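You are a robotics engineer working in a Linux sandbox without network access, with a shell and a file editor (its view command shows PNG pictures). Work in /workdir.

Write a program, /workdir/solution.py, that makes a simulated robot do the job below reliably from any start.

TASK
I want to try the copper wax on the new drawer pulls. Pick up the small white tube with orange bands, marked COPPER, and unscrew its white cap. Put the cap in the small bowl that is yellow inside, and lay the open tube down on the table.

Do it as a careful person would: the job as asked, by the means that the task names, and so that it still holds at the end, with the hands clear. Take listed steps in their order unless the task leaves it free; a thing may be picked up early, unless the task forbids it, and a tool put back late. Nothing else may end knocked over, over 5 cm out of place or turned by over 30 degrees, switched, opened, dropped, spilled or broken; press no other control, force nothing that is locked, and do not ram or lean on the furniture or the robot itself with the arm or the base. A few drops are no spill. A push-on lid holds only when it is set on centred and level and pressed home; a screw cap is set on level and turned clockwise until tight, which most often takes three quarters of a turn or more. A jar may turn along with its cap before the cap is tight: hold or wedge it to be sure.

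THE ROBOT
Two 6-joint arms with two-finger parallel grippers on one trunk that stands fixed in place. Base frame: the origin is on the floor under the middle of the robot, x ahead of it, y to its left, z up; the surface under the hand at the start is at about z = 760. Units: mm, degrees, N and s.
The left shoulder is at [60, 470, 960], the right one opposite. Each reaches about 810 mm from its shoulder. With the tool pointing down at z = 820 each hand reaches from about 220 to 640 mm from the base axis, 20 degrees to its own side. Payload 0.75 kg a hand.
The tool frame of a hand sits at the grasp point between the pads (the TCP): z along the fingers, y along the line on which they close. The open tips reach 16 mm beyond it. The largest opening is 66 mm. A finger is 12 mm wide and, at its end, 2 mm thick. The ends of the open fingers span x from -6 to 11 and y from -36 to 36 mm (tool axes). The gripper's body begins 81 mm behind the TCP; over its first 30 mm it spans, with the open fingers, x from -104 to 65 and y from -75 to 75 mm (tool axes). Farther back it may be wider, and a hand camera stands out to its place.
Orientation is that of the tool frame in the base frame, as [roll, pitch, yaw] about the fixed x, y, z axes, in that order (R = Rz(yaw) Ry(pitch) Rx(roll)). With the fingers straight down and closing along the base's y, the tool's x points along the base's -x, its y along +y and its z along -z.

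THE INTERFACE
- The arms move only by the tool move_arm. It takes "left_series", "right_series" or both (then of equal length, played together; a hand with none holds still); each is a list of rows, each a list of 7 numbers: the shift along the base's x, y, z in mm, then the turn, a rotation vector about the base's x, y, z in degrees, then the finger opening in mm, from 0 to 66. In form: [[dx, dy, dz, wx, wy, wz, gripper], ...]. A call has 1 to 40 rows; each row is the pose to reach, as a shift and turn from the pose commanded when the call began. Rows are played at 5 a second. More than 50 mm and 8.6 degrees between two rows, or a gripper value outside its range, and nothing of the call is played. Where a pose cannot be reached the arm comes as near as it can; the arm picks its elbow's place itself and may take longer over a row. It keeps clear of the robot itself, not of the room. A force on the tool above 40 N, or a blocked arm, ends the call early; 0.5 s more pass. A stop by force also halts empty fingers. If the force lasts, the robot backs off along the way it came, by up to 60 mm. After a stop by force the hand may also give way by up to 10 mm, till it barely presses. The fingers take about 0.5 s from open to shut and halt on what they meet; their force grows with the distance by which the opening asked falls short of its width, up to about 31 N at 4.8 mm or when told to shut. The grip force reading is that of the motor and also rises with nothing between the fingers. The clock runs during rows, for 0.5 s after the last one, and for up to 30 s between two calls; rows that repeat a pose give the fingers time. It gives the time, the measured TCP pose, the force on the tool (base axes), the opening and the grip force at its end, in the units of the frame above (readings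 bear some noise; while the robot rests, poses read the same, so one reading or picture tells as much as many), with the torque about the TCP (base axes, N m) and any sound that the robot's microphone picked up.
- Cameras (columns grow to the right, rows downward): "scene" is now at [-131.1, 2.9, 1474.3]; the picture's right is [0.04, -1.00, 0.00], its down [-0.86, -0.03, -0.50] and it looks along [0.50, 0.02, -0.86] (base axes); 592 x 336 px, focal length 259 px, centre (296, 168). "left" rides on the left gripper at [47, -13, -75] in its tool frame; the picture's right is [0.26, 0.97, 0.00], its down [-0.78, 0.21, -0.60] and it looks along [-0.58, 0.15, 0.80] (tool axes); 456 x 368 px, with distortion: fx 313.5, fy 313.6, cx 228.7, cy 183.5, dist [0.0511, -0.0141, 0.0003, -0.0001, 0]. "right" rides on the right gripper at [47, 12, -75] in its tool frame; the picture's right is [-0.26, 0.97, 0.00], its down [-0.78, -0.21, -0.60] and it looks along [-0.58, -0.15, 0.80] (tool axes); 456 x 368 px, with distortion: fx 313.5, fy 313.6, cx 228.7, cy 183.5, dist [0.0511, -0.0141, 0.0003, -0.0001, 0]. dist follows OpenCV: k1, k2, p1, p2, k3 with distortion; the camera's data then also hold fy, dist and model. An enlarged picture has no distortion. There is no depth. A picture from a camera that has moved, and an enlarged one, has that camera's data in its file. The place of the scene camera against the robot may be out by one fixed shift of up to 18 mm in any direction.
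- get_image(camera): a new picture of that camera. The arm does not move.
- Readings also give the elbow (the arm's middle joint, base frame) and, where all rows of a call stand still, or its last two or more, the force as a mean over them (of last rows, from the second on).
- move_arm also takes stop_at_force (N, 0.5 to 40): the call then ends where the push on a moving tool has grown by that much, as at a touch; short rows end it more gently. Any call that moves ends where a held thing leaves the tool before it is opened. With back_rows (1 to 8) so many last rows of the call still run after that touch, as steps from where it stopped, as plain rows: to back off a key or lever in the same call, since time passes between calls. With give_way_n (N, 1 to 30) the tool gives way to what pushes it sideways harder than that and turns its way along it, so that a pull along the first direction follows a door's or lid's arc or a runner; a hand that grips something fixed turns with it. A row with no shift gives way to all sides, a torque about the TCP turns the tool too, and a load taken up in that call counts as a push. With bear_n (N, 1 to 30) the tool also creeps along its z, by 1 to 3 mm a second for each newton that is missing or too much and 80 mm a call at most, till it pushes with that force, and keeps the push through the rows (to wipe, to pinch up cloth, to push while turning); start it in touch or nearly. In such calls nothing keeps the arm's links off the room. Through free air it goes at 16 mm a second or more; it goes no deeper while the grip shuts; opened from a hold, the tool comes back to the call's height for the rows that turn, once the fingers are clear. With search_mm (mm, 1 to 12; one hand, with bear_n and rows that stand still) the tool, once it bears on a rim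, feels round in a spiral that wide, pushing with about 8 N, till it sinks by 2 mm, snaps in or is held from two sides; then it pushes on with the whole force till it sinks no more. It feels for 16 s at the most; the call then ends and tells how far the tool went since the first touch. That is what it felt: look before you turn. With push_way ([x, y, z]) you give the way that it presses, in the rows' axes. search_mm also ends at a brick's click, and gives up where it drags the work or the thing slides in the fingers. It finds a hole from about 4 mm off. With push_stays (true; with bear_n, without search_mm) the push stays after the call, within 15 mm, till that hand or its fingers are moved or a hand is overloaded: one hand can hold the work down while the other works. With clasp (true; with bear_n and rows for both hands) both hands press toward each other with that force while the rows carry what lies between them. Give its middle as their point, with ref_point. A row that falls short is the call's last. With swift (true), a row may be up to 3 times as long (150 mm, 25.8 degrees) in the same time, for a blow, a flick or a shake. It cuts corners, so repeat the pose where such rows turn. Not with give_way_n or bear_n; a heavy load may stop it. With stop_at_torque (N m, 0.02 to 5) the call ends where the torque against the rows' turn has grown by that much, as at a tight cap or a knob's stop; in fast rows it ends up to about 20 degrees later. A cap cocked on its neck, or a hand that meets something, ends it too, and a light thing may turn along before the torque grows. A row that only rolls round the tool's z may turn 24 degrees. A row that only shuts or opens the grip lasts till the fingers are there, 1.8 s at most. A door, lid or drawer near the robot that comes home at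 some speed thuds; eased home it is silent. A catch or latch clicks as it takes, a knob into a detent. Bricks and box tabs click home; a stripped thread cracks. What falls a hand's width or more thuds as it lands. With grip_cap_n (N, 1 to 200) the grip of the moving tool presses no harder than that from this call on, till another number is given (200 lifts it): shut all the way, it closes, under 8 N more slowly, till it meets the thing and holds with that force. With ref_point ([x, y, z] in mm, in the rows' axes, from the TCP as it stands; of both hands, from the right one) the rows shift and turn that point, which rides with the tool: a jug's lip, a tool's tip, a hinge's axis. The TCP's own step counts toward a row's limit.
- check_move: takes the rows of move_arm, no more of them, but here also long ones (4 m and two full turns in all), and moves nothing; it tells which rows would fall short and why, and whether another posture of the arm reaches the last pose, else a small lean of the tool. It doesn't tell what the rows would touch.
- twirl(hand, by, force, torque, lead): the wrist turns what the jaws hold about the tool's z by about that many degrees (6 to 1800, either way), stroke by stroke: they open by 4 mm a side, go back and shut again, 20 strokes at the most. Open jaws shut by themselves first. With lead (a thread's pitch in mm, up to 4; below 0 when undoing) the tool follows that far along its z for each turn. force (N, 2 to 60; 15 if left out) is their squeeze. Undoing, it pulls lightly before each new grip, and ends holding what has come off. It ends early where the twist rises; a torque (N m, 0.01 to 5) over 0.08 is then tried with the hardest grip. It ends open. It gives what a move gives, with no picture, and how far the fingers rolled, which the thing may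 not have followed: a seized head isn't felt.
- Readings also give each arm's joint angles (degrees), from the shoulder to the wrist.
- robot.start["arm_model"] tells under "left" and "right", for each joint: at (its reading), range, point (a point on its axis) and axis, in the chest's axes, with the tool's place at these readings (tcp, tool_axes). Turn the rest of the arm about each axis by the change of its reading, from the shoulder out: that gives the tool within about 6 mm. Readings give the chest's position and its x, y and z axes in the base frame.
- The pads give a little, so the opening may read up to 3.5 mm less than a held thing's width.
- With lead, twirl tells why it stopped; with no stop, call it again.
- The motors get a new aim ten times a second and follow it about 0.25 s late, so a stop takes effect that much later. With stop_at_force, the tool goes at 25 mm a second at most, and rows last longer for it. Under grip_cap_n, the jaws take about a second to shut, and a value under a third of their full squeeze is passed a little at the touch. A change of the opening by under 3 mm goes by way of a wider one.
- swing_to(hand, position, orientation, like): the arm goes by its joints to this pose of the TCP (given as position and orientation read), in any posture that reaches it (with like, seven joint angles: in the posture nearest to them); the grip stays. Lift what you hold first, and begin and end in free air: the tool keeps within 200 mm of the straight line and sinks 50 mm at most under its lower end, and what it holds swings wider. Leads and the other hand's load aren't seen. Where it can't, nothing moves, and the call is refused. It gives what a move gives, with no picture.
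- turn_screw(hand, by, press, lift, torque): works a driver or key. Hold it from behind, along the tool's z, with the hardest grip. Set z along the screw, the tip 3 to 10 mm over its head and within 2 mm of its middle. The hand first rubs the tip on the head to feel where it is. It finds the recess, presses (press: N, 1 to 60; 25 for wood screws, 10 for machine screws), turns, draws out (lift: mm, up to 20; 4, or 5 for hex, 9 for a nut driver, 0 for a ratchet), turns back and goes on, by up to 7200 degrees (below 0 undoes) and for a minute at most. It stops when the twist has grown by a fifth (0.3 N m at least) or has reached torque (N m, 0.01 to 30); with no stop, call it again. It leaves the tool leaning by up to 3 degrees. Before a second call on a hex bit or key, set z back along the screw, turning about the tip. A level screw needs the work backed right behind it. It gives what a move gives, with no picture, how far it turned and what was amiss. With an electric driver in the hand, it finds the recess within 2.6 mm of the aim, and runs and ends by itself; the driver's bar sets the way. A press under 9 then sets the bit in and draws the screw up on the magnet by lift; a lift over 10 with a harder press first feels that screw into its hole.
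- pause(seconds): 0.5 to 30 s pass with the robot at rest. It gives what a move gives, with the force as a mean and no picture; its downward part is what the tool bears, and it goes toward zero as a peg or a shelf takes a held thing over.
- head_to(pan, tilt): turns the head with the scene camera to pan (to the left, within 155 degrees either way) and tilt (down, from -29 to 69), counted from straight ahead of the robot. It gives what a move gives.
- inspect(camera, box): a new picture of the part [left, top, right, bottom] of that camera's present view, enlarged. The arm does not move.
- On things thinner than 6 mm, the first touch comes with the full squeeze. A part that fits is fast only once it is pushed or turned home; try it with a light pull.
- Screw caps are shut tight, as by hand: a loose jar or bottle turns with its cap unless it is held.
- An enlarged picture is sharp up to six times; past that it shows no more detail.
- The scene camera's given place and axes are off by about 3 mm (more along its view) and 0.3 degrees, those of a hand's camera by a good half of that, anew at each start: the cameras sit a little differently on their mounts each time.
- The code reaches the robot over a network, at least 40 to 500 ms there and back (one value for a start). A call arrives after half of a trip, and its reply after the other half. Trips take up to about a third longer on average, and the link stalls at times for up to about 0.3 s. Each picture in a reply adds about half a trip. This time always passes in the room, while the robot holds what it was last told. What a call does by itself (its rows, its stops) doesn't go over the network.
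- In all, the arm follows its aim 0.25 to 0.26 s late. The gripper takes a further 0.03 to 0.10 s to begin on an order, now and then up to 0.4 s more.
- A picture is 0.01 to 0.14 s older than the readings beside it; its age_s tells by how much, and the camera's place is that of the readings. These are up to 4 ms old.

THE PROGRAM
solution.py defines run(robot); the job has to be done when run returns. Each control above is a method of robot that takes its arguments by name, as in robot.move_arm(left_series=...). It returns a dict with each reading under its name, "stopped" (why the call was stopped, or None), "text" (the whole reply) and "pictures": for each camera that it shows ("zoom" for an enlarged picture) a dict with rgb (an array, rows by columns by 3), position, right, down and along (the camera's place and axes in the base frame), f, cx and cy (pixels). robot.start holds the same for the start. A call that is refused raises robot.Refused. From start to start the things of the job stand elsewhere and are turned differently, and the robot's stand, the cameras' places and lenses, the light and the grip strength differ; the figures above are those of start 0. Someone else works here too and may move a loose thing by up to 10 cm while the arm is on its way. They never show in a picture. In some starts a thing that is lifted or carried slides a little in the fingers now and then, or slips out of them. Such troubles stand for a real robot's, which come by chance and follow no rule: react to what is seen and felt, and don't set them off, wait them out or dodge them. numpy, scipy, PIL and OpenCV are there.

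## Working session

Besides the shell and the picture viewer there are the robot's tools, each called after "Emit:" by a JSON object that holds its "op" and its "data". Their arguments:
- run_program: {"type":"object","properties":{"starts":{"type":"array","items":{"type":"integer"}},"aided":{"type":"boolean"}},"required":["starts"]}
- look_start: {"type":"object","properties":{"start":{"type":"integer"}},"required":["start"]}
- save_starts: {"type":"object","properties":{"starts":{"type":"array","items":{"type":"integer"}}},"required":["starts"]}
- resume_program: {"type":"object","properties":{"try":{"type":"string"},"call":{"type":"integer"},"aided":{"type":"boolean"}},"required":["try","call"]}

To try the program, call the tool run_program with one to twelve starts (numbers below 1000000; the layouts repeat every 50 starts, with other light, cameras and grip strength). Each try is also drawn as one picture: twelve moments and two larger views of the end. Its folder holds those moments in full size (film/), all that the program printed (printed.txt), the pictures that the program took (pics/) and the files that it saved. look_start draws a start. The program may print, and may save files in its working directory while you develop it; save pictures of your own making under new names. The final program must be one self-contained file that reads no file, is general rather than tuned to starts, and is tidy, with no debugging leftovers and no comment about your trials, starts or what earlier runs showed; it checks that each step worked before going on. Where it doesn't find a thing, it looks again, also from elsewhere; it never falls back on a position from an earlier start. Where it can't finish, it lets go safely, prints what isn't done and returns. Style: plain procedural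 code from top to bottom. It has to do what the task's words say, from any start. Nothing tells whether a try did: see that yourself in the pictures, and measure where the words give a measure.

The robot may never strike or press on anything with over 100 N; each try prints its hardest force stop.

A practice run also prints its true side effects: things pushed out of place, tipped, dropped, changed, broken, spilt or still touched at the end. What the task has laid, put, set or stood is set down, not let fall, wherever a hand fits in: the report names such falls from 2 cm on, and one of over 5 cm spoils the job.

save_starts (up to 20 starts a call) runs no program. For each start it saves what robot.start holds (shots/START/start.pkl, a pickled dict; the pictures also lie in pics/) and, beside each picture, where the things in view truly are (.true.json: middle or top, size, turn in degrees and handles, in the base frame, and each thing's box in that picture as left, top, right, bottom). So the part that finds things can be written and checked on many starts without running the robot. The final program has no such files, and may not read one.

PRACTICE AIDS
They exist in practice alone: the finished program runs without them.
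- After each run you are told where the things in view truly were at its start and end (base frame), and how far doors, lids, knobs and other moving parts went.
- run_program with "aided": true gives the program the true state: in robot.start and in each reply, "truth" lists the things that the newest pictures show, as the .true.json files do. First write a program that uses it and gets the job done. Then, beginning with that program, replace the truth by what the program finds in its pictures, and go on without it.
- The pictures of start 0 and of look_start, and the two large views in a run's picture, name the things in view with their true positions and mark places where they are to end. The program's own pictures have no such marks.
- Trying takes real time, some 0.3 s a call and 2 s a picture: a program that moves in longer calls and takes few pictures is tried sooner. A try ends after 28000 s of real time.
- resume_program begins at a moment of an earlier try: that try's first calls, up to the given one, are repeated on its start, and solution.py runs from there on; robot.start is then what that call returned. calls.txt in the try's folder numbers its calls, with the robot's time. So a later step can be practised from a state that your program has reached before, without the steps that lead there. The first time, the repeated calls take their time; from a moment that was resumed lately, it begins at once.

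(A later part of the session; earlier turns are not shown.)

Emit:
{"op": "run_program", "data": {"starts": [10,13,26,36]}}

```text
start 10: the program ran to its end; ended at 178 s after 120 calls; force stops 0; side effects: copper tube is still touched; picture: runs/031_start10/film.png
truly, at the start (base frame, mm): copper wax tube middle [462.0, -23.0, 767.0], turned -135.0 degrees; small bowl middle [444.0, 249.0, 783.0], turned -69.0 degrees; tube cap middle [435.0, 3.0, 772.0], turned -135.0 degrees; empty sleeve middle [610.0, -278.0, 761.0]; pull sleeve middle [670.0, -93.0, 770.0]; wrapped cup pull middle [672.0, -104.0, 772.0], turned 100.0 degrees; pull sleeve middle [677.0, 82.0, 770.0]; wrapped cup pull middle [680.0, 93.0, 772.0], turned -110.0 degrees; cup pull middle [670.0, 218.0, 771.0], turned 10.0 degrees
truly, at the end (base frame, mm): copper wax tube middle [424.0, -58.0, 859.0], turned -158.0 degrees; small bowl middle [444.0, 249.0, 783.0], turned -69.0 degrees; tube cap middle [412.0, -40.0, 890.0], turned -158.0 degrees; pull sleeve middle [670.0, -93.0, 770.0]; wrapped cup pull middle [672.0, -104.0, 772.0], turned 100.0 degrees; pull sleeve middle [677.0, 82.0, 770.0]; empty sleeve middle [610.0, -278.0, 761.0]; wrapped cup pull middle [680.0, 93.0, 772.0], turned -110.0 degrees; cup pull middle [670.0, 218.0, 771.0], turned 10.0 degrees; pull sleeve middle [782.0, -250.0, 770.0]
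ROLL -75 read drift [1.1 0.  0.6] cap in tool [-4.  -5.1 11.8] [48. 85. 64.] x1
ROLL -120 read drift [0.3 0.4 0.3] cap in tool [-4.7 -3.8  9.7] [54. 90. 35.] x1
ROLL -150 read drift [ 0.1 -0.4  0.7] cap in tool [-7.2 -2.7 10.7] [58. 92. 47.] x1
ROLL -75 read drift [ 0.7 -0.1  1.1] cap in tool [-3.8 -5.  12.7] [43. 84. 62.] x1
ROLL 0 read drift [ 1.  -0.2  1.3] cap in tool [ 0.8 -1.  12.2] [61. 97. 96.] x1
ROLL 75 read drift [ 0.7 -1.2  1.7] cap in tool [-1.5  5.2 10.4] [ 74. 100.  38.] x1
ROLL 150 read drift [ 0.9 -0.2  1.3] cap in tool [-7.3  2.7 10.7] [46. 84. 68.] x1

start 13: the program ran to its end; ended at 168 s after 93 calls; force stops 0; side effects: copper tube is still touched; picture: runs/031_start13/film.png
truly, at the start (base frame, mm): copper wax tube middle [462.0, 27.0, 767.0], turned -135.0 degrees; small bowl middle [522.0, 168.0, 783.0], turned -82.0 degrees; tube cap middle [435.0, 53.0, 772.0], turned -135.0 degrees; empty sleeve middle [610.0, -228.0, 761.0]; pull sleeve middle [670.0, -43.0, 770.0]; wrapped cup pull middle [672.0, -54.0, 772.0], turned 100.0 degrees
truly, at the end (base frame, mm): copper wax tube middle [425.0, -58.0, 867.0], turned -143.0 degrees; small bowl middle [522.0, 168.0, 783.0], turned -82.0 degrees; tube cap middle [415.0, -39.0, 898.0], turned -143.0 degrees; pull sleeve middle [670.0, -43.0, 770.0]; wrapped cup pull middle [672.0, -54.0, 772.0], turned 100.0 degrees; empty sleeve middle [610.0, -228.0, 761.0]; pull sleeve middle [677.0, 132.0, 770.0]; wrapped cup pull middle [680.0, 143.0, 772.0], turned -110.0 degrees; pull sleeve middle [783.0, -200.0, 770.0]; wrapped cup pull middle [794.0, -196.0, 772.0], turned -165.0 degrees; cup pull middle [669.0, 268.0, 771.0], turned 10.0 degrees
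ROLL -75 read drift [0.4 0.2 0.4] cap in tool [-0.8 -0.1 10.3] [55. 96. 98.] x1
ROLL -120 read drift [ 0.5 -0.2  1. ] cap in tool [ 0.6 -0.7  8.5] [ 57.  94. 100.] x1
ROLL -150 read drift [ 1.2 -0.8  1.3] cap in tool [-1.6 -0.8 10.1] [72. 89. 65.] x1
ROLL -75 read drift [ 0.7 -0.6  1. ] cap in tool [-0.1 -0.8 10. ] [56. 96. 96.] x1
ROLL 0 read drift [ 0.2 -1.1  2.7] cap in tool [ 1.1  0.9 11.9] [67. 97. 92.] x1
ROLL 75 read drift [ 0.9 -1.2  2.8] cap in tool [1.  1.9 9.7] [ 57. 100. 100.] x1
ROLL 150 read drift [ 0.6 -1.4  2.6] cap in tool [-2.   0.2 10.2] [ 70. 100.  86.] x1

start 26: the program ran to its end; ended at 90 s after 65 calls; force stops 0; side effects: copper tube is still touched; picture: runs/031_start26/film.png
truly, at the start (base frame, mm): copper wax tube middle [412.0, -23.0, 767.0], turned -135.0 degrees; small bowl middle [453.0, 121.0, 783.0], turned 178.0 degrees; tube cap middle [385.0, 3.0, 772.0], turned -135.0 degrees; pull sleeve middle [627.0, 82.0, 770.0]; wrapped cup pull middle [630.0, 93.0, 772.0], turned -110.0 degrees; cup pull middle [619.0, 218.0, 771.0], turned 10.0 degrees; pull sleeve middle [620.0, -93.0, 770.0]; wrapped cup pull middle [622.0, -104.0, 772.0], turned 100.0 degrees; empty sleeve middle [560.0, -278.0, 761.0]
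truly, at the end (base frame, mm): copper wax tube middle [413.0, -58.0, 850.0], turned -146.0 degrees; small bowl middle [453.0, 121.0, 783.0], turned 178.0 degrees; tube cap middle [397.0, -42.0, 881.0], turned -146.0 degrees; pull sleeve middle [620.0, -93.0, 770.0]; wrapped cup pull middle [622.0, -104.0, 772.0], turned 100.0 degrees; pull sleeve middle [627.0, 82.0, 770.0]; wrapped cup pull middle [630.0, 93.0, 772.0], turned -110.0 degrees; empty sleeve middle [560.0, -278.0, 761.0]; cup pull middle [619.0, 218.0, 771.0], turned 10.0 degrees; pull sleeve middle [733.0, -250.0, 770.0]
ROLL -75 read drift [-0.5  0.2 -0.3] cap in tool [-1.4  1.   8.7] [ 65. 100.  83.] x1
ROLL -120 read drift [0.2 0.4 0. ] cap in tool [-1.8  2.3  8.6] [ 55.  96. 100.] x1
ROLL -150 read drift [-0.3  0.2  0.1] cap in tool [-1.4  2.5 10.3] [44. 95. 72.] x1
ROLL -75 read drift [ 0.5 -0.2  0.9] cap in tool [-2.  -0.2  8.8] [ 68. 100.  86.] x1
ROLL 0 read drift [0.6 0.2 0.9] cap in tool [-1.1 -1.4 11. ] [58. 92. 99.] x1
ROLL 75 read drift [0.6 0.1 1. ] cap in tool [3.1 0.5 8.3] [ 71. 100.  95.] x1
ROLL 150 read drift [ 0.2 -0.3  1.1] cap in tool [0.5 3.1 9.4] [ 29. 100.  47.] x1

start 36: the program ran to its end; ended at 110 s after 63 calls; force stops 0; side effects: copper tube is still touched; picture: runs/031_start36/film.png
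truly, at the start (base frame, mm): copper wax tube middle [412.0, -73.0, 767.0], turned -135.0 degrees; small bowl middle [401.0, 146.0, 783.0], turned -87.0 degrees; tube cap middle [385.0, -47.0, 772.0], turned -135.0 degrees; empty sleeve middle [560.0, -328.0, 761.0]; wrapped cup pull middle [622.0, -154.0, 772.0], turned 100.0 degrees; pull sleeve middle [620.0, -143.0, 770.0]; cup pull middle [619.0, 168.0, 771.0], turned 10.0 degrees; wrapped cup pull middle [630.0, 43.0, 772.0], turned -110.0 degrees; pull sleeve middle [627.0, 32.0, 770.0]; pull sleeve middle [733.0, -300.0, 770.0]; wrapped cup pull middle [744.0, -296.0, 772.0], turned -165.0 degrees
truly, at the end (base frame, mm): copper wax tube middle [422.0, -61.0, 860.0], turned -151.0 degrees; small bowl middle [401.0, 146.0, 783.0], turned -87.0 degrees; tube cap middle [411.0, -42.0, 891.0], turned -151.0 degrees; pull sleeve middle [627.0, 32.0, 770.0]; wrapped cup pull middle [630.0, 43.0, 772.0], turned -110.0 degrees; cup pull middle [619.0, 168.0, 771.0], turned 10.0 degrees; empty sleeve middle [560.0, -328.0, 761.0]; pull sleeve middle [733.0, -300.0, 770.0]; cup pull middle [686.0, 259.0, 771.0], turned -168.0 degrees; machine screw middle [758.0, 192.0, 764.0], turned -142.0 degrees; machine screw middle [752.0, 195.0, 764.0], turned 37.0 degrees; screw bag middle [758.0, 192.0, 764.0]
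ROLL -75 read drift [-0.2 -0.6  0.5] cap in tool [ 0.2 -2.   9.7] [68. 96. 96.] x1
ROLL -120 read drift [-0.2 -0.6  0.6] cap in tool [-1.2 -2.2  8.9] [ 55. 100. 100.] x1
ROLL -150 read drift [ 0.4 -0.2  0.6] cap in tool [-3.7 -0.7 10.3] [61. 92. 65.] x1
ROLL -75 read drift [1.2 0.1 0.7] cap in tool [-1.5 -2.5 10. ] [ 62. 100.  94.] x1
ROLL 0 read drift [ 0.4 -0.3  1. ] cap in tool [ 1.2  0.2 10.9] [74. 95. 98.] x1
ROLL 75 read drift [ 0.6 -0.6  1.4] cap in tool [0.8 3.1 8.9] [ 71. 100. 100.] x1
ROLL 150 read drift [-0.1 -1.4  1.2] cap in tool [-5.1  1.2 10.9] [35. 79. 95.] x1
```

```bash
cd /workdir && cat mk.sh && wc -l src/*.py
```

```text
#!/bin/bash
cd /workdir; cat src/a_arm.py src/b_see.py src/c_find.py src/d_pick.py src/e_job.py "$@" > solution.py; python3 -c "import ast;ast.parse(open('solution.py').read())"; wc -l solution.py
  196 src/a_arm.py
  203 src/b_see.py
  139 src/c_find.py
  222 src/d_pick.py
   63 src/dev.py
  309 src/e_job.py
    8 src/t_capdrop.py
   34 src/t_drop2.py
   16 src/t_roll.py
   11 src/t_slip.py
   27 src/t_sw.py
 1228 total
```

```bash
cd /workdir && cat src/a_arm.py src/b_see.py
```

```text
import cv2
import numpy as np
from scipy.ndimage import distance_transform_edt, gaussian_filter, map_coordinates
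from scipy.optimize import least_squares
from scipy.spatial.transform import Rotation

UP = np.array([0.0, 0.0, 1.0])
TABLE = 760.0

# The arms: shoulders, link lengths and joint limits.
SHOULDER = {"left": np.array([60.0, 470.0, 960.0]), "right": np.array([60.0, -470.0, 960.0])}
MIRROR = {"left": -1.0, "right": 1.0}
UPPER_ARM, FOREARM, WRIST_TO_TCP, ELBOW_OFFSET = 305.9, 300.0, 200.0, 11.3
TOOL_ON_WRIST = np.array([[0.0, 0.0, 1.0], [0.0, 1.0, 0.0], [-1.0, 0.0, 0.0]])
EASY_STRETCH, FULL_STRETCH = 576.0, 601.0
JOINT_LOW = np.array([-170.0, -60.0, 5.0, -165.0, 8.0, -168.0])
JOINT_HIGH = np.array([170.0, 67.0, 170.0, 165.0, 122.0, 168.0])
TIP = 16.0

readings = {}
cameras = {}
opening = {"left": 66.0, "right": 66.0}
commanded = {}
extra_sag = {"left": np.zeros(6), "right": np.zeros(6)}


class Trouble(Exception):
    """A step did not work."""


# ---------------------------------------------------------------- geometry

def unit(v):
    return np.asarray(v, float) / np.linalg.norm(v)


def level(v):
    return unit([v[0], v[1], 0.0])


def turn(axis, degrees):
    return Rotation.from_rotvec(unit(axis) * degrees, degrees=True).as_matrix()


def turn_between(first, second):
    return Rotation.from_matrix(second @ first.T).as_rotvec(degrees=True)


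def angle_between(a, b):
    return np.degrees(np.arccos(np.clip(unit(a) @ unit(b), -1, 1)))


def frame(z, x):
    """Axes with this z, and with x as near to the given one as can be."""
    z = unit(z)
    x = unit(x - z * np.dot(x, z))
    return np.column_stack([x, np.cross(z, x), z])


def euler(order, angles):
    return Rotation.from_euler(order, angles, degrees=True).as_matrix()


def forward(hand, q):
    side = MIRROR[hand]
    forearm = euler("ZY", [side * q[0], q[1] + q[2] - 90])
    elbow = SHOULDER[hand] + euler("ZY", [side * q[0], q[1] + ELBOW_OFFSET])[:, 2] * UPPER_ARM
    axes = forearm @ euler("XYX", [side * q[3], q[4], side * q[5]]) @ TOOL_ON_WRIST
    return elbow + forearm[:, 0] * FOREARM + axes[:, 2] * WRIST_TO_TCP, axes


def inverse(hand, place, axes):
    side = MIRROR[hand]
    wrist = place - axes[:, 2] * WRIST_TO_TCP - SHOULDER[hand]
    bend = np.arccos(np.clip((wrist @ wrist - UPPER_ARM ** 2 - FOREARM ** 2) / (2 * UPPER_ARM * FOREARM), -1, 1))
    lean = np.arctan2(np.hypot(*wrist[:2]), wrist[2]) - np.arctan2(FOREARM * np.sin(bend), UPPER_ARM + FOREARM * np.cos(bend))
    pan, lean, bend = np.degrees([np.arctan2(wrist[1], wrist[0]), lean, bend])
    in_forearm = euler("ZY", [pan, lean + bend - 90]).T @ axes @ TOOL_ON_WRIST.T
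    twist, pitch, roll = Rotation.from_matrix(in_forearm).as_euler("XYX", degrees=True)
    return np.array([side * pan, lean - ELBOW_OFFSET, bend + ELBOW_OFFSET, side * twist, pitch, side * roll])


def stretch(hand, place, axes):
    """How far the wrist is from the shoulder. An arm that is nearly straight moves badly and misreads its force."""
    return np.linalg.norm(place - axes[:, 2] * WRIST_TO_TCP - SHOULDER[hand])


def reachable(hand, place, axes, limit=FULL_STRETCH):
    if stretch(hand, place, axes) > limit:
        return False
    q = inverse(hand, place, axes)
    return np.all(q > JOINT_LOW) and np.all(q < JOINT_HIGH)


def within_reach(hand, place, axes, limit=FULL_STRETCH):
    """The place, drawn level towards the shoulder as far as the limit on the stretch asks."""
    wrist = place - axes[:, 2] * WRIST_TO_TCP - SHOULDER[hand]
    return place - level(wrist) * max(0.0, np.hypot(*wrist[:2]) + 0.1 - np.sqrt(limit ** 2 - wrist[2] ** 2))


def strain(hand, place, axes):
    return (max(0.0, stretch(hand, place, axes) - 555) / 15) ** 3


# ---------------------------------------------------------------- moving

def pose(hand):
    return np.array(readings[hand + "_position"], float), euler("xyz", readings[hand + "_orientation"])


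def joints(hand):
    return inverse(hand, *pose(hand))


def sag_and_friction(hand, q):
    """For each joint, in degrees: how far the command lies from it at rest, and how much farther it must lie to move it."""
    place, axes = forward(hand, q)
    out = np.hypot(*(place - axes[:, 2] * WRIST_TO_TCP / 2 - SHOULDER[hand])[:2])
    sag = np.array([0, -out / 360, -0.4, 0, 0, 0]) + extra_sag[hand]
    return sag, np.array([0.08, 0.25 + out / 700, 0.3, 0.12, 0.15, 0.15])


def at_rest(hand):
    """The command that holds the arm where it is, in the middle of the friction's band."""
    return joints(hand) + sag_and_friction(hand, joints(hand))[0]


def play(robot, hand, path, **options):
    """Command a list of joint postures, one a row."""
    start, start_axes = forward(hand, commanded[hand])
    rows = []
    for q in path:
        place, axes = forward(hand, q)
        rows.append([*map(float, place - start), *map(float, turn_between(start_axes, axes)), float(opening[hand])])
    readings.update(robot.move_arm(**{hand + "_series": rows}, **options))
    commanded[hand] = path[-1]
    if readings["stopped"]:
        commanded[hand] = at_rest(hand)
        raise Trouble("the %s hand was stopped: %s" % (hand, readings["stopped"]))


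def command(robot, hand, last, step=25.0, swing=6.0, rest=2):
    """Take the command straight through joint space, in rows of at most `step` mm and `swing` degrees."""
    coarse = [forward(hand, q) for q in np.linspace(commanded[hand], last, 9)]
    rows = max(max(np.linalg.norm(b[0] - a[0]) / step, np.linalg.norm(turn_between(a[1], b[1])) / swing)
               for a, b in zip(coarse, coarse[1:]))
    path = list(np.linspace(commanded[hand], last, int(8 * rows) + 2)[1:]) + [last] * rest
    per_call = int(160 / swing)
    for first in range(0, len(path), per_call):
        play(robot, hand, path[first:first + per_call])


def move(robot, hand, place, axes, within=None, step=25.0):
    """Go to a pose, aiming beyond it by what sag and friction hold back; with `within`, correct till it is that near."""
    place = within_reach(hand, place, axes)
    if not reachable(hand, place, axes):
        raise Trouble("the %s hand cannot reach %s" % (hand, np.round(place)))
    goal = inverse(hand, place, axes)
    for attempt in range(5):
        before = joints(hand)
        sag, friction = sag_and_friction(hand, goal)
        way = np.clip((goal - before) / 0.12, -1, 1)
        lead = sag + friction * way
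        if attempt:
            present = commanded[hand] - before
            lead = np.where((np.abs(way) == 1) & ((present - lead) * way > 0), present, lead)
        command(robot, hand, goal + lead, step)
        went = joints(hand) - before
        surprise = commanded[hand] - joints(hand) - sag - friction * np.sign(went)
        extra_sag[hand] += 0.3 * np.clip(surprise, -0.5, 0.5) * (np.abs(went) > 0.4)
        if within is None or np.linalg.norm(pose(hand)[0] - place) < within:
            break
    if within is not None:
        command(robot, hand, at_rest(hand), rest=0)


def shift(robot, hand, by, **options):
    place, axes = pose(hand)
    move(robot, hand, place + by, axes, **options)


def swing(robot, hand, place, axes):
    """Go to a pose by the robot's own joint move, after which the command is known exactly."""
    q = inverse(hand, place, axes)
    orientation = Rotation.from_matrix(axes).as_euler("xyz", degrees=True)
    readings.update(robot.swing_to(hand=hand, position=place.tolist(), orientation=orientation.tolist(),
                                   like=np.insert(q, 2, 0.0).tolist()))
    commanded[hand] = q


def set_fingers(robot, hand, width, force=None):
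    """Open or shut the fingers in place; returns the opening that they come to."""
    opening[hand] = width
    play(robot, hand, [commanded[hand]] * 5, **({} if force is None else {"grip_cap_n": force}))
    return readings[hand + "_opening"]


# ---------------------------------------------------------------- shapes

RING = 36


def ring(x, width, height):
    angles = np.linspace(0, 2 * np.pi, RING, endpoint=False)
    return np.column_stack([np.full(RING, x), width * np.cos(angles), height * np.sin(angles)])


# A shape is a list of convex parts, each made of rings round its own x axis.
# The tube's x runs from the flat crimp to the cap; its rings are the edges of the two orange bands.
CAP_BASE, CAP_END = 31.3, 44.5
BODY = np.vstack([ring(-39.0, 14.5, 0.5), ring(-34.0, 14.4, 0.8), ring(20.4, 9.9, 9.3), ring(27.0, 9.2, 9.2)])
CAP = np.vstack([ring(CAP_BASE, 7.55, 7.55), ring(CAP_END, 7.55, 7.55)])
NECK = np.vstack([ring(CAP_BASE, 4.0, 4.0), ring(39.0, 4.0, 4.0)])
BOWL_RADIUS, BOWL_HEIGHT, BOWL_FLOOR = 59.5, 46.0, 7.0
RED, BLUE = 0, 2
OUTLINE, END_PART, BAND, CRIMP = 0, 1, 2, 3
# How far each kind of edge shows in brightness, and how far in orangeness.
CONTRAST = np.array([[1.0, 0.0], [1.0, 0.0], [0.0, 1.0], [0.6, 0.6]])

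# "height" is that of the shape's origin over the table, "grip" where along x it is gripped, "width" how wide it is there;
# "colour" is the channel in which it stands out.
SHUT_TUBE = {"name": "tube", "parts": [BODY, CAP], "banded": True, "colour": RED, "height": 7.0, "grip": 12.0, "width": 20.0}
OPEN_TUBE = dict(SHUT_TUBE, parts=[BODY, NECK])
LOOSE_CAP = {"name": "cap", "parts": [CAP - CAP.mean(0)], "banded": False, "colour": BLUE, "height": 7.0, "grip": 0.0, "width": 17.0}
BOWL = {"name": "bowl", "parts": [np.vstack([ring(0.0, BOWL_RADIUS, BOWL_RADIUS), ring(-34.0, 45.0, 45.0)])],
        "banded": False, "colour": RED, "height": BOWL_HEIGHT}


# ---------------------------------------------------------------- seeing

def project(picture, points):
    offset = np.asarray(points, float) - picture["position"]
    depth = np.maximum(offset @ picture["along"], 1.0)
    return np.stack([picture["cx"] + picture["f"] * (offset @ picture["right"]) / depth,
                     picture["cy"] + picture["f"] * (offset @ picture["down"]) / depth], -1)


def sight_line(picture, pixel):
    return (picture["along"] + picture["right"] * (pixel[0] - picture["cx"]) / picture["f"]
            + picture["down"] * (pixel[1] - picture["cy"]) / picture["f"])


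def on_plane(picture, pixel, height):
    way = sight_line(picture, pixel)
    return picture["position"] + way * (height - picture["position"][2]) / way[2]


def channels(picture, shape, blur):
    """Brightness in the shape's colour, and orangeness."""
    rgb = gaussian_filter(picture["rgb"].astype(np.float32), (blur, blur, 0))
    red, blue = rgb[..., RED], rgb[..., BLUE]
    return rgb[..., shape["colour"]], 300 * (red - blue) / (red + blue + 40)


def visible_edges(picture, shape, place, axes, spacing):
    """Points on the edges that the shape would show: in its own frame, with the way to the dark side and their kind."""
    pixels = [project(picture, part @ axes.T + place) for part in shape["parts"]]
    hulls = [cv2.convexHull(p.astype(np.float32), returnPoints=False)[:, 0] for p in pixels]
    edges = []
    for k, (part, p, hull) in enumerate(zip(shape["parts"], pixels, hulls)):
        for a, b in zip(hull, np.roll(hull, -1)):
            joint_ring = shape["banded"] and a // RING == b // RING == (3, 0)[k]
            crimp = shape["banded"] and k == 0 and max(a, b) < RING
            if not joint_ring:
                edges.append((part[a], part[b], p[a], p[b], p[a] - p.mean(0), CRIMP if crimp else k))
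    if shape["banded"]:
        eye = axes.T @ (picture["position"] - place)
        forwards = project(picture, place + axes[:, 0]) - project(picture, place)
        for index, sign in ((1, 1), (2, -1)):
            for i in range(RING):
                a, b = index * RING + i, index * RING + (i + 1) % RING
                if unit(np.cross(BODY[b] - BODY[a], BODY[2 * RING + i] - BODY[RING + i])) @ unit(eye - BODY[a]) > 0.2:
                    edges.append((BODY[a], BODY[b], pixels[0][a], pixels[0][b], sign * forwards, BAND))
    points, normals, kinds, along = [], [], [], 0.0
    for start, end, u, v, outwards, kind in edges:
        length = np.linalg.norm(v - u) + 1e-9
        normal = np.array([v[1] - u[1], u[0] - v[0]]) / length
        others = [p[hull].astype(np.float32) for k, (p, hull) in enumerate(zip(pixels, hulls)) if k != (kind == END_PART)]
        for share in np.arange(along, length, spacing) / length:
            pixel = tuple(map(float, u + (v - u) * share))
            if all(cv2.pointPolygonTest(other, pixel, True) < -3 for other in others):
                points.append(start + (end - start) * share)
                normals.append(normal * np.sign(normal @ outwards))
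                kinds.append(kind)
        along = (along - length) % spacing
    return np.array(points), np.array(normals), np.array(kinds)


def match_shape(picture, shape, guesses, radius):
    """Slide each guessed pose across the picture, by up to `radius` mm; return the best (score, place, axes) of each."""
    size = np.ptp(project(picture, np.vstack(shape["parts"]) @ guesses[0][1].T + guesses[0][0]), axis=0).max()
    scale = min(1.0, 70.0 / size)
    slopes = []
    for channel in channels(picture, shape, 1.0 / scale):
        small = cv2.resize(channel, None, fx=scale, fy=scale, interpolation=cv2.INTER_AREA)
        down, right = np.gradient(small)
        strength = np.hypot(right, down) + 8.0
        slopes += [-right / strength, -down / strength]
    pad = 60
    slopes = cv2.copyMakeBorder(np.dstack(slopes).astype(np.float32), pad, pad, pad, pad, cv2.BORDER_CONSTANT)
    found = []
    for place, axes in guesses:
        points, normals, kinds = visible_edges(picture, shape, place, axes, 2.0 / scale)
        pixels = np.floor(project(picture, points @ axes.T + place) * scale).astype(int)
        corner = pixels.min(0)
        pixels -= corner
        if pixels.max() > 2 * pad:
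            continue
        template = np.zeros((pixels[:, 1].max() + 1, pixels[:, 0].max() + 1, 4), np.float32)
        for (u, v), normal, kind in zip(pixels, normals, kinds):
            template[v, u] += np.outer(CONTRAST[kind], normal).ravel() / len(kinds)
        scores = cv2.matchTemplate(slopes, template, cv2.TM_CCORR)
        mm = (place - picture["position"]) @ picture["along"] / picture["f"] / scale
        rows, columns = np.indices(scores.shape)
        right, down = (columns - pad - corner[0]) * mm, (rows - pad - corner[1]) * mm
        scores[np.hypot(right, down) > radius] = -1
        best = np.unravel_index(scores.argmax(), scores.shape)
        found.append((float(scores[best]), place + right[best] * picture["right"] + down[best] * picture["down"], axes))
    return sorted(found, key=lambda item: -item[0])


def find_edges(maps, pixels, normals, kinds, span):
    """The strongest bright-to-dark step across each expected edge: how far off it lies, and whether there is one."""
    steps = np.arange(-span - 1, span + 1.01, 0.5)
    probes = pixels[:, None] + normals[:, None] * steps[None, :, None] - 0.5
    bright, orange = (map_coordinates(m, [probes[..., 1], probes[..., 0]], order=1, cval=np.nan) for m in maps)
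    profile = CONTRAST[kinds, :1] * bright + CONTRAST[kinds, 1:] * orange
    fall = np.nan_to_num(profile[:, :-2] - profile[:, 2:])
    peak = np.clip(fall.argmax(1), 1, fall.shape[1] - 2)
    before, at, after = (fall[np.arange(len(peak)), peak + k] for k in (-1, 0, 1))
    between = np.clip((before - after) / (2 * (before - 2 * at + after) - 1e-9), -1, 1)
    return steps[peak + 1] + 0.5 * between, at > 10


def fit_shape(picture, shape, place, axes, give_mm, give_degrees):
    """Refine a pose on the picture's edges. Returns place, axes and, for each kind of edge, the share that was seen."""
    maps = channels(picture, shape, 0.8)
    size = np.ptp(project(picture, np.vstack(shape["parts"]) @ axes.T + place), axis=0).max()
    near = max(1.2, size / 150)
    change = np.zeros(6)

    def changed(x):
        return place + x[:3], Rotation.from_rotvec(x[3:], degrees=True).as_matrix() @ axes

    def pixels_at(x, points):
        return project(picture, points @ changed(x)[1].T + changed(x)[0])

    for span in np.ceil(near * np.array([6, 5, 4, 3, 2, 2])):
        points, normals, kinds = visible_edges(picture, shape, *changed(change), max(2.0, size / 70))
        pixels = pixels_at(change, points)
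        off, seen = find_edges(maps, pixels, normals, kinds, span)
        targets = pixels + normals * off[:, None]

        def misfit(x):
            miss = ((pixels_at(x, points) - targets) * normals).sum(1)[seen] / (span / 4)
            return np.concatenate([np.sign(miss) * np.sqrt(np.log1p(miss ** 2)), x[:3] / give_mm, x[3:] / give_degrees])

        change = least_squares(misfit, change, max_nfev=12).x
    good = seen & (np.abs(((pixels_at(change, points) - targets) * normals).sum(1)) < near)
    kinds = np.minimum(kinds, BAND)
    return (*changed(change), [good[kinds == k].mean() if np.any(kinds == k) else 0.0 for k in range(3)])


def locate(picture, shape, guesses, radius, give_mm=10.0, give_degrees=5.0):
    """The best fit near any of the guesses, as (place, axes, shares of the edges seen)."""
    fits = [fit_shape(picture, shape, place, axes, give_mm, give_degrees)
            for _, place, axes in match_shape(picture, shape, guesses, radius)[:3]]
    return max(fits, key=lambda fit: sum(fit[2]), default=(*guesses[0], [0.0, 0.0, 0.0]))


def note_cameras(start):
    """Keep each camera's lens and, for the hands' cameras, its place and axes in the tool frame."""
    for name, picture in start["pictures"].items():
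        cameras[name] = dict(picture)
        if name in SHOULDER:
            place, axes = pose(name)
            cameras[name].update({key: axes.T @ picture[key] for key in ("right", "down", "along")})
            cameras[name]["position"] = axes.T @ (picture["position"] - place)


def camera_now(name):
    camera = dict(cameras[name])
    if name in SHOULDER:
        place, axes = pose(name)
        camera.update({key: axes @ camera[key] for key in ("right", "down", "along")})
        camera["position"] = place + axes @ camera["position"]
    return camera


def close_up(robot, name, shape, place, axes, margin):
    """An enlarged picture of where the shape is expected, with `margin` mm round it."""
    camera = camera_now(name)
    pixels = project(camera, np.vstack(shape["parts"]) @ axes.T + place)
    size = np.array(camera["rgb"].shape[1::-1])
    room = margin * camera["f"] / np.linalg.norm(place - camera["position"])
    half = size / 2 * np.clip(((np.ptp(pixels, axis=0) + 2 * room) / size).max(), 1 / 6, 1)
    middle = np.clip((pixels.min(0) + pixels.max(0)) / 2, half, size - half)
    box = [int(round(v)) for v in (*(middle - half), *(middle + half))]
    return robot.inspect(camera=name, box=box)["pictures"]["zoom"]
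```

```bash
cd /workdir && cat src/c_find.py src/d_pick.py
```

```text
# ---------------------------------------------------------------- finding things

NEAR, FAR, LEFT, RIGHT = 200.0, 700.0, 460.0, -340.0
MM_A_PIXEL = 1.25
BENCH = np.array([420.0, -60.0, TABLE])
UPRIGHT = np.array([[0.0, 0.0, -1.0], [0.0, 1.0, 0.0], [1.0, 0.0, 0.0]])
HEADINGS = [turn(UP, degrees)[:, 0] for degrees in range(0, 360, 10)]


def lying(heading, tilt=7.0):
    """The axes of a thing that lies on the table; the tube's cap end rests a little higher than its crimp."""
    side = unit(np.cross(UP, heading))
    return turn(side, -tilt) @ np.column_stack([level(heading), side, UP])


def resting_poses(shape, place, axes):
    """The ways in which a thing may have come to rest: a tube much as its axes tell, the cap standing or lying any way."""
    if shape is LOOSE_CAP:
        return [(place, UPRIGHT)] + [(place, lying(way, 0)) for way in HEADINGS[:18:2]]
    return [(place, turn(UP, degrees) @ axes) for degrees in (0, -7, 7, -14, 14)]


def top_view(picture):
    """The picture redrawn as if its camera looked straight down, so that the table has one scale all over."""
    rows, columns = (np.indices((int((FAR - NEAR) / MM_A_PIXEL), int((LEFT - RIGHT) / MM_A_PIXEL))) + 0.5) * MM_A_PIXEL
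    source = project(picture, np.dstack([FAR - rows, LEFT - columns, np.full_like(rows, TABLE)])) - 0.5
    eye = picture["position"]
    return {"rgb": cv2.remap(picture["rgb"], source.astype(np.float32), None, cv2.INTER_LINEAR),
            "position": eye, "along": -UP, "right": np.array([0.0, -1.0, 0.0]), "down": np.array([-1.0, 0.0, 0.0]),
            "f": (eye[2] - TABLE) / MM_A_PIXEL, "cx": (LEFT - eye[1]) / MM_A_PIXEL, "cy": (FAR - eye[0]) / MM_A_PIXEL}


def table_view(robot, camera):
    corners = np.array([[x, y, TABLE] for x in (NEAR + 60, FAR) for y in (LEFT - 40, RIGHT + 40)])
    return top_view(close_up(robot, camera, {"parts": [corners]}, np.zeros(3), np.eye(3), 0))


def blobs(view, mask, height, smallest, largest):
    """Where the patches of the mask with an area in that range (square mm) lie, the largest first."""
    _, _, stats, middles = cv2.connectedComponentsWithStats(mask.astype(np.uint8))
    areas = stats[:, cv2.CC_STAT_AREA] * MM_A_PIXEL ** 2
    return [on_plane(view, middles[k] + 0.5, TABLE + height) for k in np.argsort(-areas) if k and smallest < areas[k] < largest]


def yellow(picture):
    hue, saturation, value = cv2.split(cv2.cvtColor(cv2.GaussianBlur(picture["rgb"], (3, 3), 0), cv2.COLOR_RGB2HSV))
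    return (hue > 17) & (hue < 38) & (saturation > 130) & (value > 70)


def over_bowl(points, margin):
    return np.linalg.norm((points - job["bowl"])[..., :2], axis=-1) < BOWL_RADIUS + margin


def shows_cap_in_bowl(view):
    """Whether a top view has a small patch on the bowl's floor that is whiter than all round it."""
    blue = gaussian_filter(view["rgb"][..., BLUE].astype(np.float32), 0.7)
    radius = np.hypot(*np.indices((29, 29)) - 14) * MM_A_PIXEL
    inside = cv2.erode(cv2.dilate(blue, np.uint8(radius < 6)), np.uint8(radius < 9.5))
    around = cv2.dilate(blue, np.uint8(np.abs(radius - 16) < 1))
    return any(over_bowl(spot, -22) for spot in blobs(view, inside > 1.2 * around + 25, BOWL_FLOOR + 10, 6, 200))


def candidates(view, shape):
    """Likely places of the shape in a top view, each as a list of guessed poses."""
    if shape is BOWL:
        return [[(place + UP * 15, UPRIGHT)] for place in blobs(view, yellow(view), 30.0, 1500, 16000)[:2]]
    if shape is LOOSE_CAP:
        white = view["rgb"][..., BLUE] > 0.7 * np.percentile(view["rgb"][..., BLUE], 99.98)
        return [resting_poses(shape, place, None) for place in blobs(view, white, shape["height"], 70, 520)[:8]]
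    middle = np.array([450.0, 0.0, TABLE + shape["height"]])
    found = []
    for _, place, axes in match_shape(view, shape, [(middle, lying(way)) for way in HEADINGS], 1000):
        near = [guesses for guesses in found if np.linalg.norm(guesses[0][0] - place) < 30]
        if near:
            near[0].append((place, axes))
        else:
            found.append([(place, axes)])
    return [guesses[:4] + [(guesses[0][0], turn(UP, 180) @ guesses[0][1])] for guesses in found[:4]]


def free_spot(view, tube, bowl, wished):
    """A place near the wished one where the table is bare all round. The tube itself does not count as being in the way."""
    slope = np.hypot(*np.gradient(gaussian_filter(view["rgb"].astype(np.float32).mean(2), 0.8)))
    _, labels, stats, _ = cv2.connectedComponentsWithStats((slope > 5 * np.median(slope)).astype(np.uint8))
    rows, columns = (np.indices(slope.shape) + 0.5) * MM_A_PIXEL

    def away(place):
        return np.hypot(FAR - rows - place[0], LEFT - columns - place[1])

    edges = (labels > 0) & (stats[labels, cv2.CC_STAT_AREA] > 50) & (away(tube) > 55)
    room = np.minimum(distance_transform_edt(~edges) * MM_A_PIXEL, away(bowl) - BOWL_RADIUS)
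    score = np.minimum(room, 85) - 0.3 * away(wished) - 2 * np.maximum(away(SHOULDER["right"]) - 560, 0)
    best = np.unravel_index(score.argmax(), score.shape)
    return np.array([FAR - rows[best], LEFT - columns[best], TABLE])


def is_seen(shape, shares, least):
    return np.mean(shares) > least and shares[BAND] > least / 2 if shape["banded"] else shares[OUTLINE] > least


def table_views(robot):
    """Views of the table, one after the other: from the head, through the cameras of the free hands, and from the head again."""
    viewpoints = [("scene", 0), ("left", job.get("bowl", BENCH + [0, 300, 0])), ("left", BENCH + [0, 80, 0]),
                  ("right", BENCH - [0, 80, 0]), ("scene", 20), ("scene", -20)]
    for camera, viewpoint in viewpoints:
        for hand in SHOULDER:
            if hand != camera:
                park(robot, hand)
        if camera == "scene":
            robot.head_to(pan=viewpoint, tilt=52)
            cameras["scene"] = robot.get_image(camera="scene")["pictures"]["scene"]
        elif held[camera]:
            continue
        else:
            tool = tilted(SHOULDER[camera] - viewpoint, 0, 0)
            opening[camera] = 66
            travel(robot, camera, backed_off(np.array([viewpoint[0], viewpoint[1], TABLE]), tool, 200), tool)
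        yield camera, table_view(robot, camera)


def sightings(robot, shape, camera, view):
    """The place and axes of each candidate in the view that passes for the shape in an enlarged picture."""
    for guesses in candidates(view, shape):
        picture = close_up(robot, camera, shape, *guesses[0], 20)
        place, axes, shares = locate(picture, shape, guesses, 20)
        if is_seen(shape, shares, {"bowl": 0.55, "tube": 0.65, "cap": 0.75}[shape["name"]]):
            yield on_plane(picture, project(picture, place), TABLE + shape["height"]), axes


def find(robot, shape):
    """Search the table for the bowl or the tube; returns its place and axes."""
    for camera, view in table_views(robot):
        for place, axes in sightings(robot, shape, camera, view):
            for hand in SHOULDER:
                park(robot, hand)
            return place, axes
    raise Trouble("the %s was not found" % shape["name"])


def look(robot, hand, shape, guesses, radius, least=0.55, give_degrees=5.0):
    """Measure the pose of a thing with a hand's camera."""
    picture = close_up(robot, hand, shape, *guesses[0], 0.7 * radius)
    place, axes, shares = locate(picture, shape, guesses, radius, give_degrees=give_degrees)
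    if not is_seen(shape, shares, least):
        raise Trouble("the %s hand does not see the %s where it should be" % (hand, shape["name"]))
    return place, axes


# ---------------------------------------------------------------- picking up and setting down

CARRY = 850.0
OTHER = {"left": "right", "right": "left"}
# Points in the tool frame: the front of the gripper's body, its camera, and the backs of its fingers.
GRIPPER = np.array([[x, y, -81.0] for x in (-104, -60, -20, 20, 65) for y in (-75, -25, 25, 75)] + [[65.0, 0.0, -60.0]]
                   + [[0.0, side * y, z] for y, z in ((28, -10), (36, -35), (48, -60)) for side in (1, -1)])

held = {"left": None, "right": None}
job = {"cap": "on the tube", "strokes": 0, "tube laid": False}


def tilted(heading, lean, roll):
    """A tool that points down with its camera towards the heading, its fingers leant that way and rolled about it."""
    return turn(level(heading), roll) @ frame(-UP + level(heading) * np.tan(np.radians(lean)), level(heading))


def fingertips(width):
    return np.array([[x, side * (width / 2 + 2), TIP] for x in (-6.0, 10.0) for side in (1, -1)])


def too_low(tcp, tool):
    """By how many mm the gripper comes too near to the table or to the bowl."""
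    points = tcp + GRIPPER @ tool.T
    return max(0.0, np.max(TABLE + np.where(over_bowl(points, 15), BOWL_HEIGHT + 8, 15) - points[:, 2]))


def rise(robot, hand):
    place, axes = pose(hand)
    if place[2] < CARRY - 15:
        move(robot, hand, within_reach(hand, np.array([place[0], place[1], CARRY]), axes, EASY_STRETCH), axes, step=12)


def travel(robot, hand, place, axes):
    rise(robot, hand)
    move(robot, hand, within_reach(hand, place, axes, EASY_STRETCH), axes)


def parked(hand):
    return np.array([300.0, -400 * MIRROR[hand], 1000.0]), tilted([-1, 0, 0], 0, 0)


def park(robot, hand):
    """Take an empty hand out of the way and out of the head's view; a hand that holds something waits over the table."""
    place, axes = parked(hand)
    if held[hand]:
        place, axes = np.array([job["spot"][0], -190 * MIRROR[hand], CARRY + 20]), pose(hand)[1]
    if np.linalg.norm(pose(hand)[0] - place) > 25:
        travel(robot, hand, place, axes)


def backed_off(tcp, tool, back):
    """A place behind the given one from which the hand's camera has it well in view."""
    return tcp + back * (0.4 * tool[:, 0] - tool[:, 2])


def grip_pose(hand, shape, place, axes, style):
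    yaw, lean, roll = style
    tool = tilted(turn(UP, yaw) @ (SHOULDER[hand] - place if shape is LOOSE_CAP else axes[:, 0]), lean, roll)
    tcp = place + axes[:, 0] * shape["grip"] - tool[:, 2] * 9.5
    under = place[2] - shape["height"] + 0.5 - (tcp + fingertips(shape["width"] + 16) @ tool.T)[:, 2].min()
    return tcp + tool[:, 2] / tool[2, 2] * max(under, 0.0), tool


def plan_grip(hand, shape, place, axes, bound_for):
    """The best (cost, style) of grip: one that can be carried to `bound_for`, or with None one that leaves the cap free."""
    if bound_for is None:
        yaws, leans = [0], range(0, 21, 4)
    else:
        yaws, leans = range(0, 360, 90 if shape is LOOSE_CAP else 180), range(-36, 37, 4)
    plans = [(np.inf, None)]
    for style in [(yaw, lean, roll) for yaw in yaws for lean in leans for roll in range(-10, 11, 2)]:
        tcp, tool = grip_pose(hand, shape, place, axes, style)
        if reachable(hand, tcp, tool, FULL_STRETCH - 4):
            cost = abs(style[2]) + 2 * too_low(tcp, tool) + strain(hand, tcp, tool)
            if bound_for is None:
                cost += abs(style[2]) + abs(style[1] - 12) / 2
            else:
                cost += abs(style[1]) / 4 + style[0] / 60 + strain(hand, tcp + (bound_for - place) * [1, 1, 0], tool) / 2
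            plans.append((cost, style))
    return min(plans, key=lambda plan: plan[0])


def note_held(hand, shape, place, axes):
    tcp, tool = pose(hand)
    held[hand] = {**(held[hand] or {"table": TABLE}), "shape": shape, "place": tool.T @ (place - tcp), "axes": tool.T @ axes}


def carried(hand):
    tcp, tool = pose(hand)
    return tcp + tool @ held[hand]["place"], tool @ held[hand]["axes"]


def grips_something(hand):
    return opening[hand] == 0 and readings[hand + "_opening"] > 4


def check_held(robot, hand):
    """Make sure that the thing is still between the fingers. For a tube, tell whether its seat there could be measured."""
    shape = held[hand]["shape"]
    if not grips_something(hand):
        raise Trouble("the %s is not in the %s hand" % (shape["name"], hand))
    if shape is LOOSE_CAP:
        return True
    (place, axes), (tcp, tool) = carried(hand), pose(hand)
    picture = close_up(robot, hand, SHUT_TUBE, place, axes, 18)
    for radius, pitches, rolls in ((5, (0, -8, 8), (0, -20, 20)), (20, range(-30, 31, 10), range(0, 180, 30))):
        guesses = [(place, turn(tool[:, 1], pitch) @ turn(axes[:, 0], roll) @ axes) for pitch in pitches for roll in rolls]
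        seen_place, seen_axes, shares = locate(picture, shape, guesses, radius, give_mm=radius / 2)
        off_the_pads = np.linalg.norm(np.cross(seen_place - tcp - tool[:, 2] * TIP / 2, seen_axes[:, 0]))
        if shares[OUTLINE] > 0.3 and shares[BAND] > 0.65 and off_the_pads < 10:
            note_held(hand, shape, seen_place, seen_axes)
            return True
    return False


def let_go(robot, hand, width):
    """Open the fingers and draw them back along their own length."""
    set_fingers(robot, hand, width)
    held[hand] = None
    tcp, tool = pose(hand)
    move(robot, hand, tcp - tool[:, 2] * 35, tool, step=10)


def planned_style(hand, shape, place, axes, bound_for):
    style = plan_grip(hand, shape, place, axes, bound_for)[1]
    if style is None:
        raise Trouble("the %s hand cannot reach the %s" % (hand, shape["name"]))
    return style


def look_again(robot, hand, shape, place, axes, radius):
    return look(robot, hand, shape, resting_poses(shape, place, axes), radius, 0.7 if shape is LOOSE_CAP else 0.55)


def look_from_above(robot, hand, shape, place, axes, bound_for):
    """Bring a hand over the thing, its fingers wide apart so as not to hide it, and measure the thing's pose."""
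    park(robot, OTHER[hand])
    opening[hand] = 66
    tcp, tool = grip_pose(hand, shape, place, axes, planned_style(hand, shape, place, axes, bound_for))
    travel(robot, hand, backed_off(tcp, tool, 85), tool)
    try:
        return look_again(robot, hand, shape, place, axes, 45)
    except Trouble:
        travel(robot, hand, backed_off(tcp, tool, 130) + tool[:, 0] * 30, tool)
        return look_again(robot, hand, shape, place, axes, 60)


def take(robot, hand, shape, place, axes, force, bound_for=None):
    """Pick a thing off the table from above, measuring its place again at every step down."""
    style = planned_style(hand, shape, place, axes, bound_for)
    opening[hand] = shape["width"] + 16
    back = 40
    for step in range(9):
        tcp, tool = grip_pose(hand, shape, place, axes, style)
        move(robot, hand, backed_off(tcp, tool, back), tool, within=4 if back > 20 else 2, step=15)
        place, axes = look_again(robot, hand, shape, place, axes, 45 if back > 20 else 20)
        tcp, tool = grip_pose(hand, shape, place, axes, style)
        off = backed_off(tcp, tool, back) - pose(hand)[0]
        if back == 0 and np.linalg.norm(off * [1, 1, 0.5]) < 2 + step / 3:
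            break
        if back < 20 and np.linalg.norm(off) > 8:
            shift(robot, hand, UP * 30)
            back = 40
        else:
            back = 15 if back > 20 else 0
    else:
        raise Trouble("the %s hand does not settle on the %s" % (hand, shape["name"]))
    move(robot, hand, tcp - UP * 2, tool, step=5)
    set_fingers(robot, hand, 0, force)
    note_held(hand, shape, place, axes)
    held[hand]["table"] = place[2] - shape["height"]
    check_held(robot, hand)
    rise(robot, hand)
    check_held(robot, hand)


def plan_setting_down(hand, spot):
    """The tool's pose in which the held thing lies as flat as it can, just over the table at the spot."""
    thing = held[hand]
    points = np.vstack([np.vstack(thing["shape"]["parts"]) @ thing["axes"].T + thing["place"], fingertips(36)])
    heading = np.cross(pose(hand)[1][:, 1], -UP)
    plans = []
    for yaw in range(-60, 61, 20):
        for lean, roll in [(lean, roll) for lean in range(-36, 37, 4) for roll in range(-8, 9, 4)]:
            tool = tilted(turn(UP, yaw) @ heading, lean, roll)
            tcp = spot - tool @ thing["place"]
            tcp[2] = thing["table"] + 1.5 - (points @ tool[2]).min()
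            if reachable(hand, tcp, tool, FULL_STRETCH - 8):
                awkward = not reachable("right", spot + UP * 20, tilted(tool @ thing["axes"][:, 0], 8, 0), EASY_STRETCH)
                cost = tcp[2] + tool[2] @ thing["place"] + 0.2 * abs(roll) + 0.03 * abs(yaw) + 2 * too_low(tcp, tool)
                plans.append((cost + strain(hand, tcp, tool) / 2 + 20 * awkward, tcp, tool))
    if not plans:
        raise Trouble("the %s hand cannot reach the free place on the table" % hand)
    return min(plans, key=lambda plan: plan[0])[1:]


def set_down(robot, hand, spot):
    """Lay the held thing on the table, let go, and see that it lies there; returns its pose."""
    tcp, tool = plan_setting_down(hand, spot)
    travel(robot, hand, np.array([tcp[0], tcp[1], max(CARRY, tcp[2] + 30)]), tool)
    move(robot, hand, tcp + UP * 30, tool, step=12)
    check_held(robot, hand)
    tcp, tool = plan_setting_down(hand, spot)
    move(robot, hand, tcp + UP * 8, tool, step=8)
    move(robot, hand, tcp, tool, within=1.5, step=8)
    shape, (place, axes) = held[hand]["shape"], carried(hand)
    place[2] = held[hand]["table"] + shape["height"]
    let_go(robot, hand, shape["width"] + 16)
    move(robot, hand, within_reach(hand, backed_off(tcp, tool, 75), tool, EASY_STRETCH), tool)
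    return look_again(robot, hand, shape, place, lying(axes[:, 0]), 40)
```

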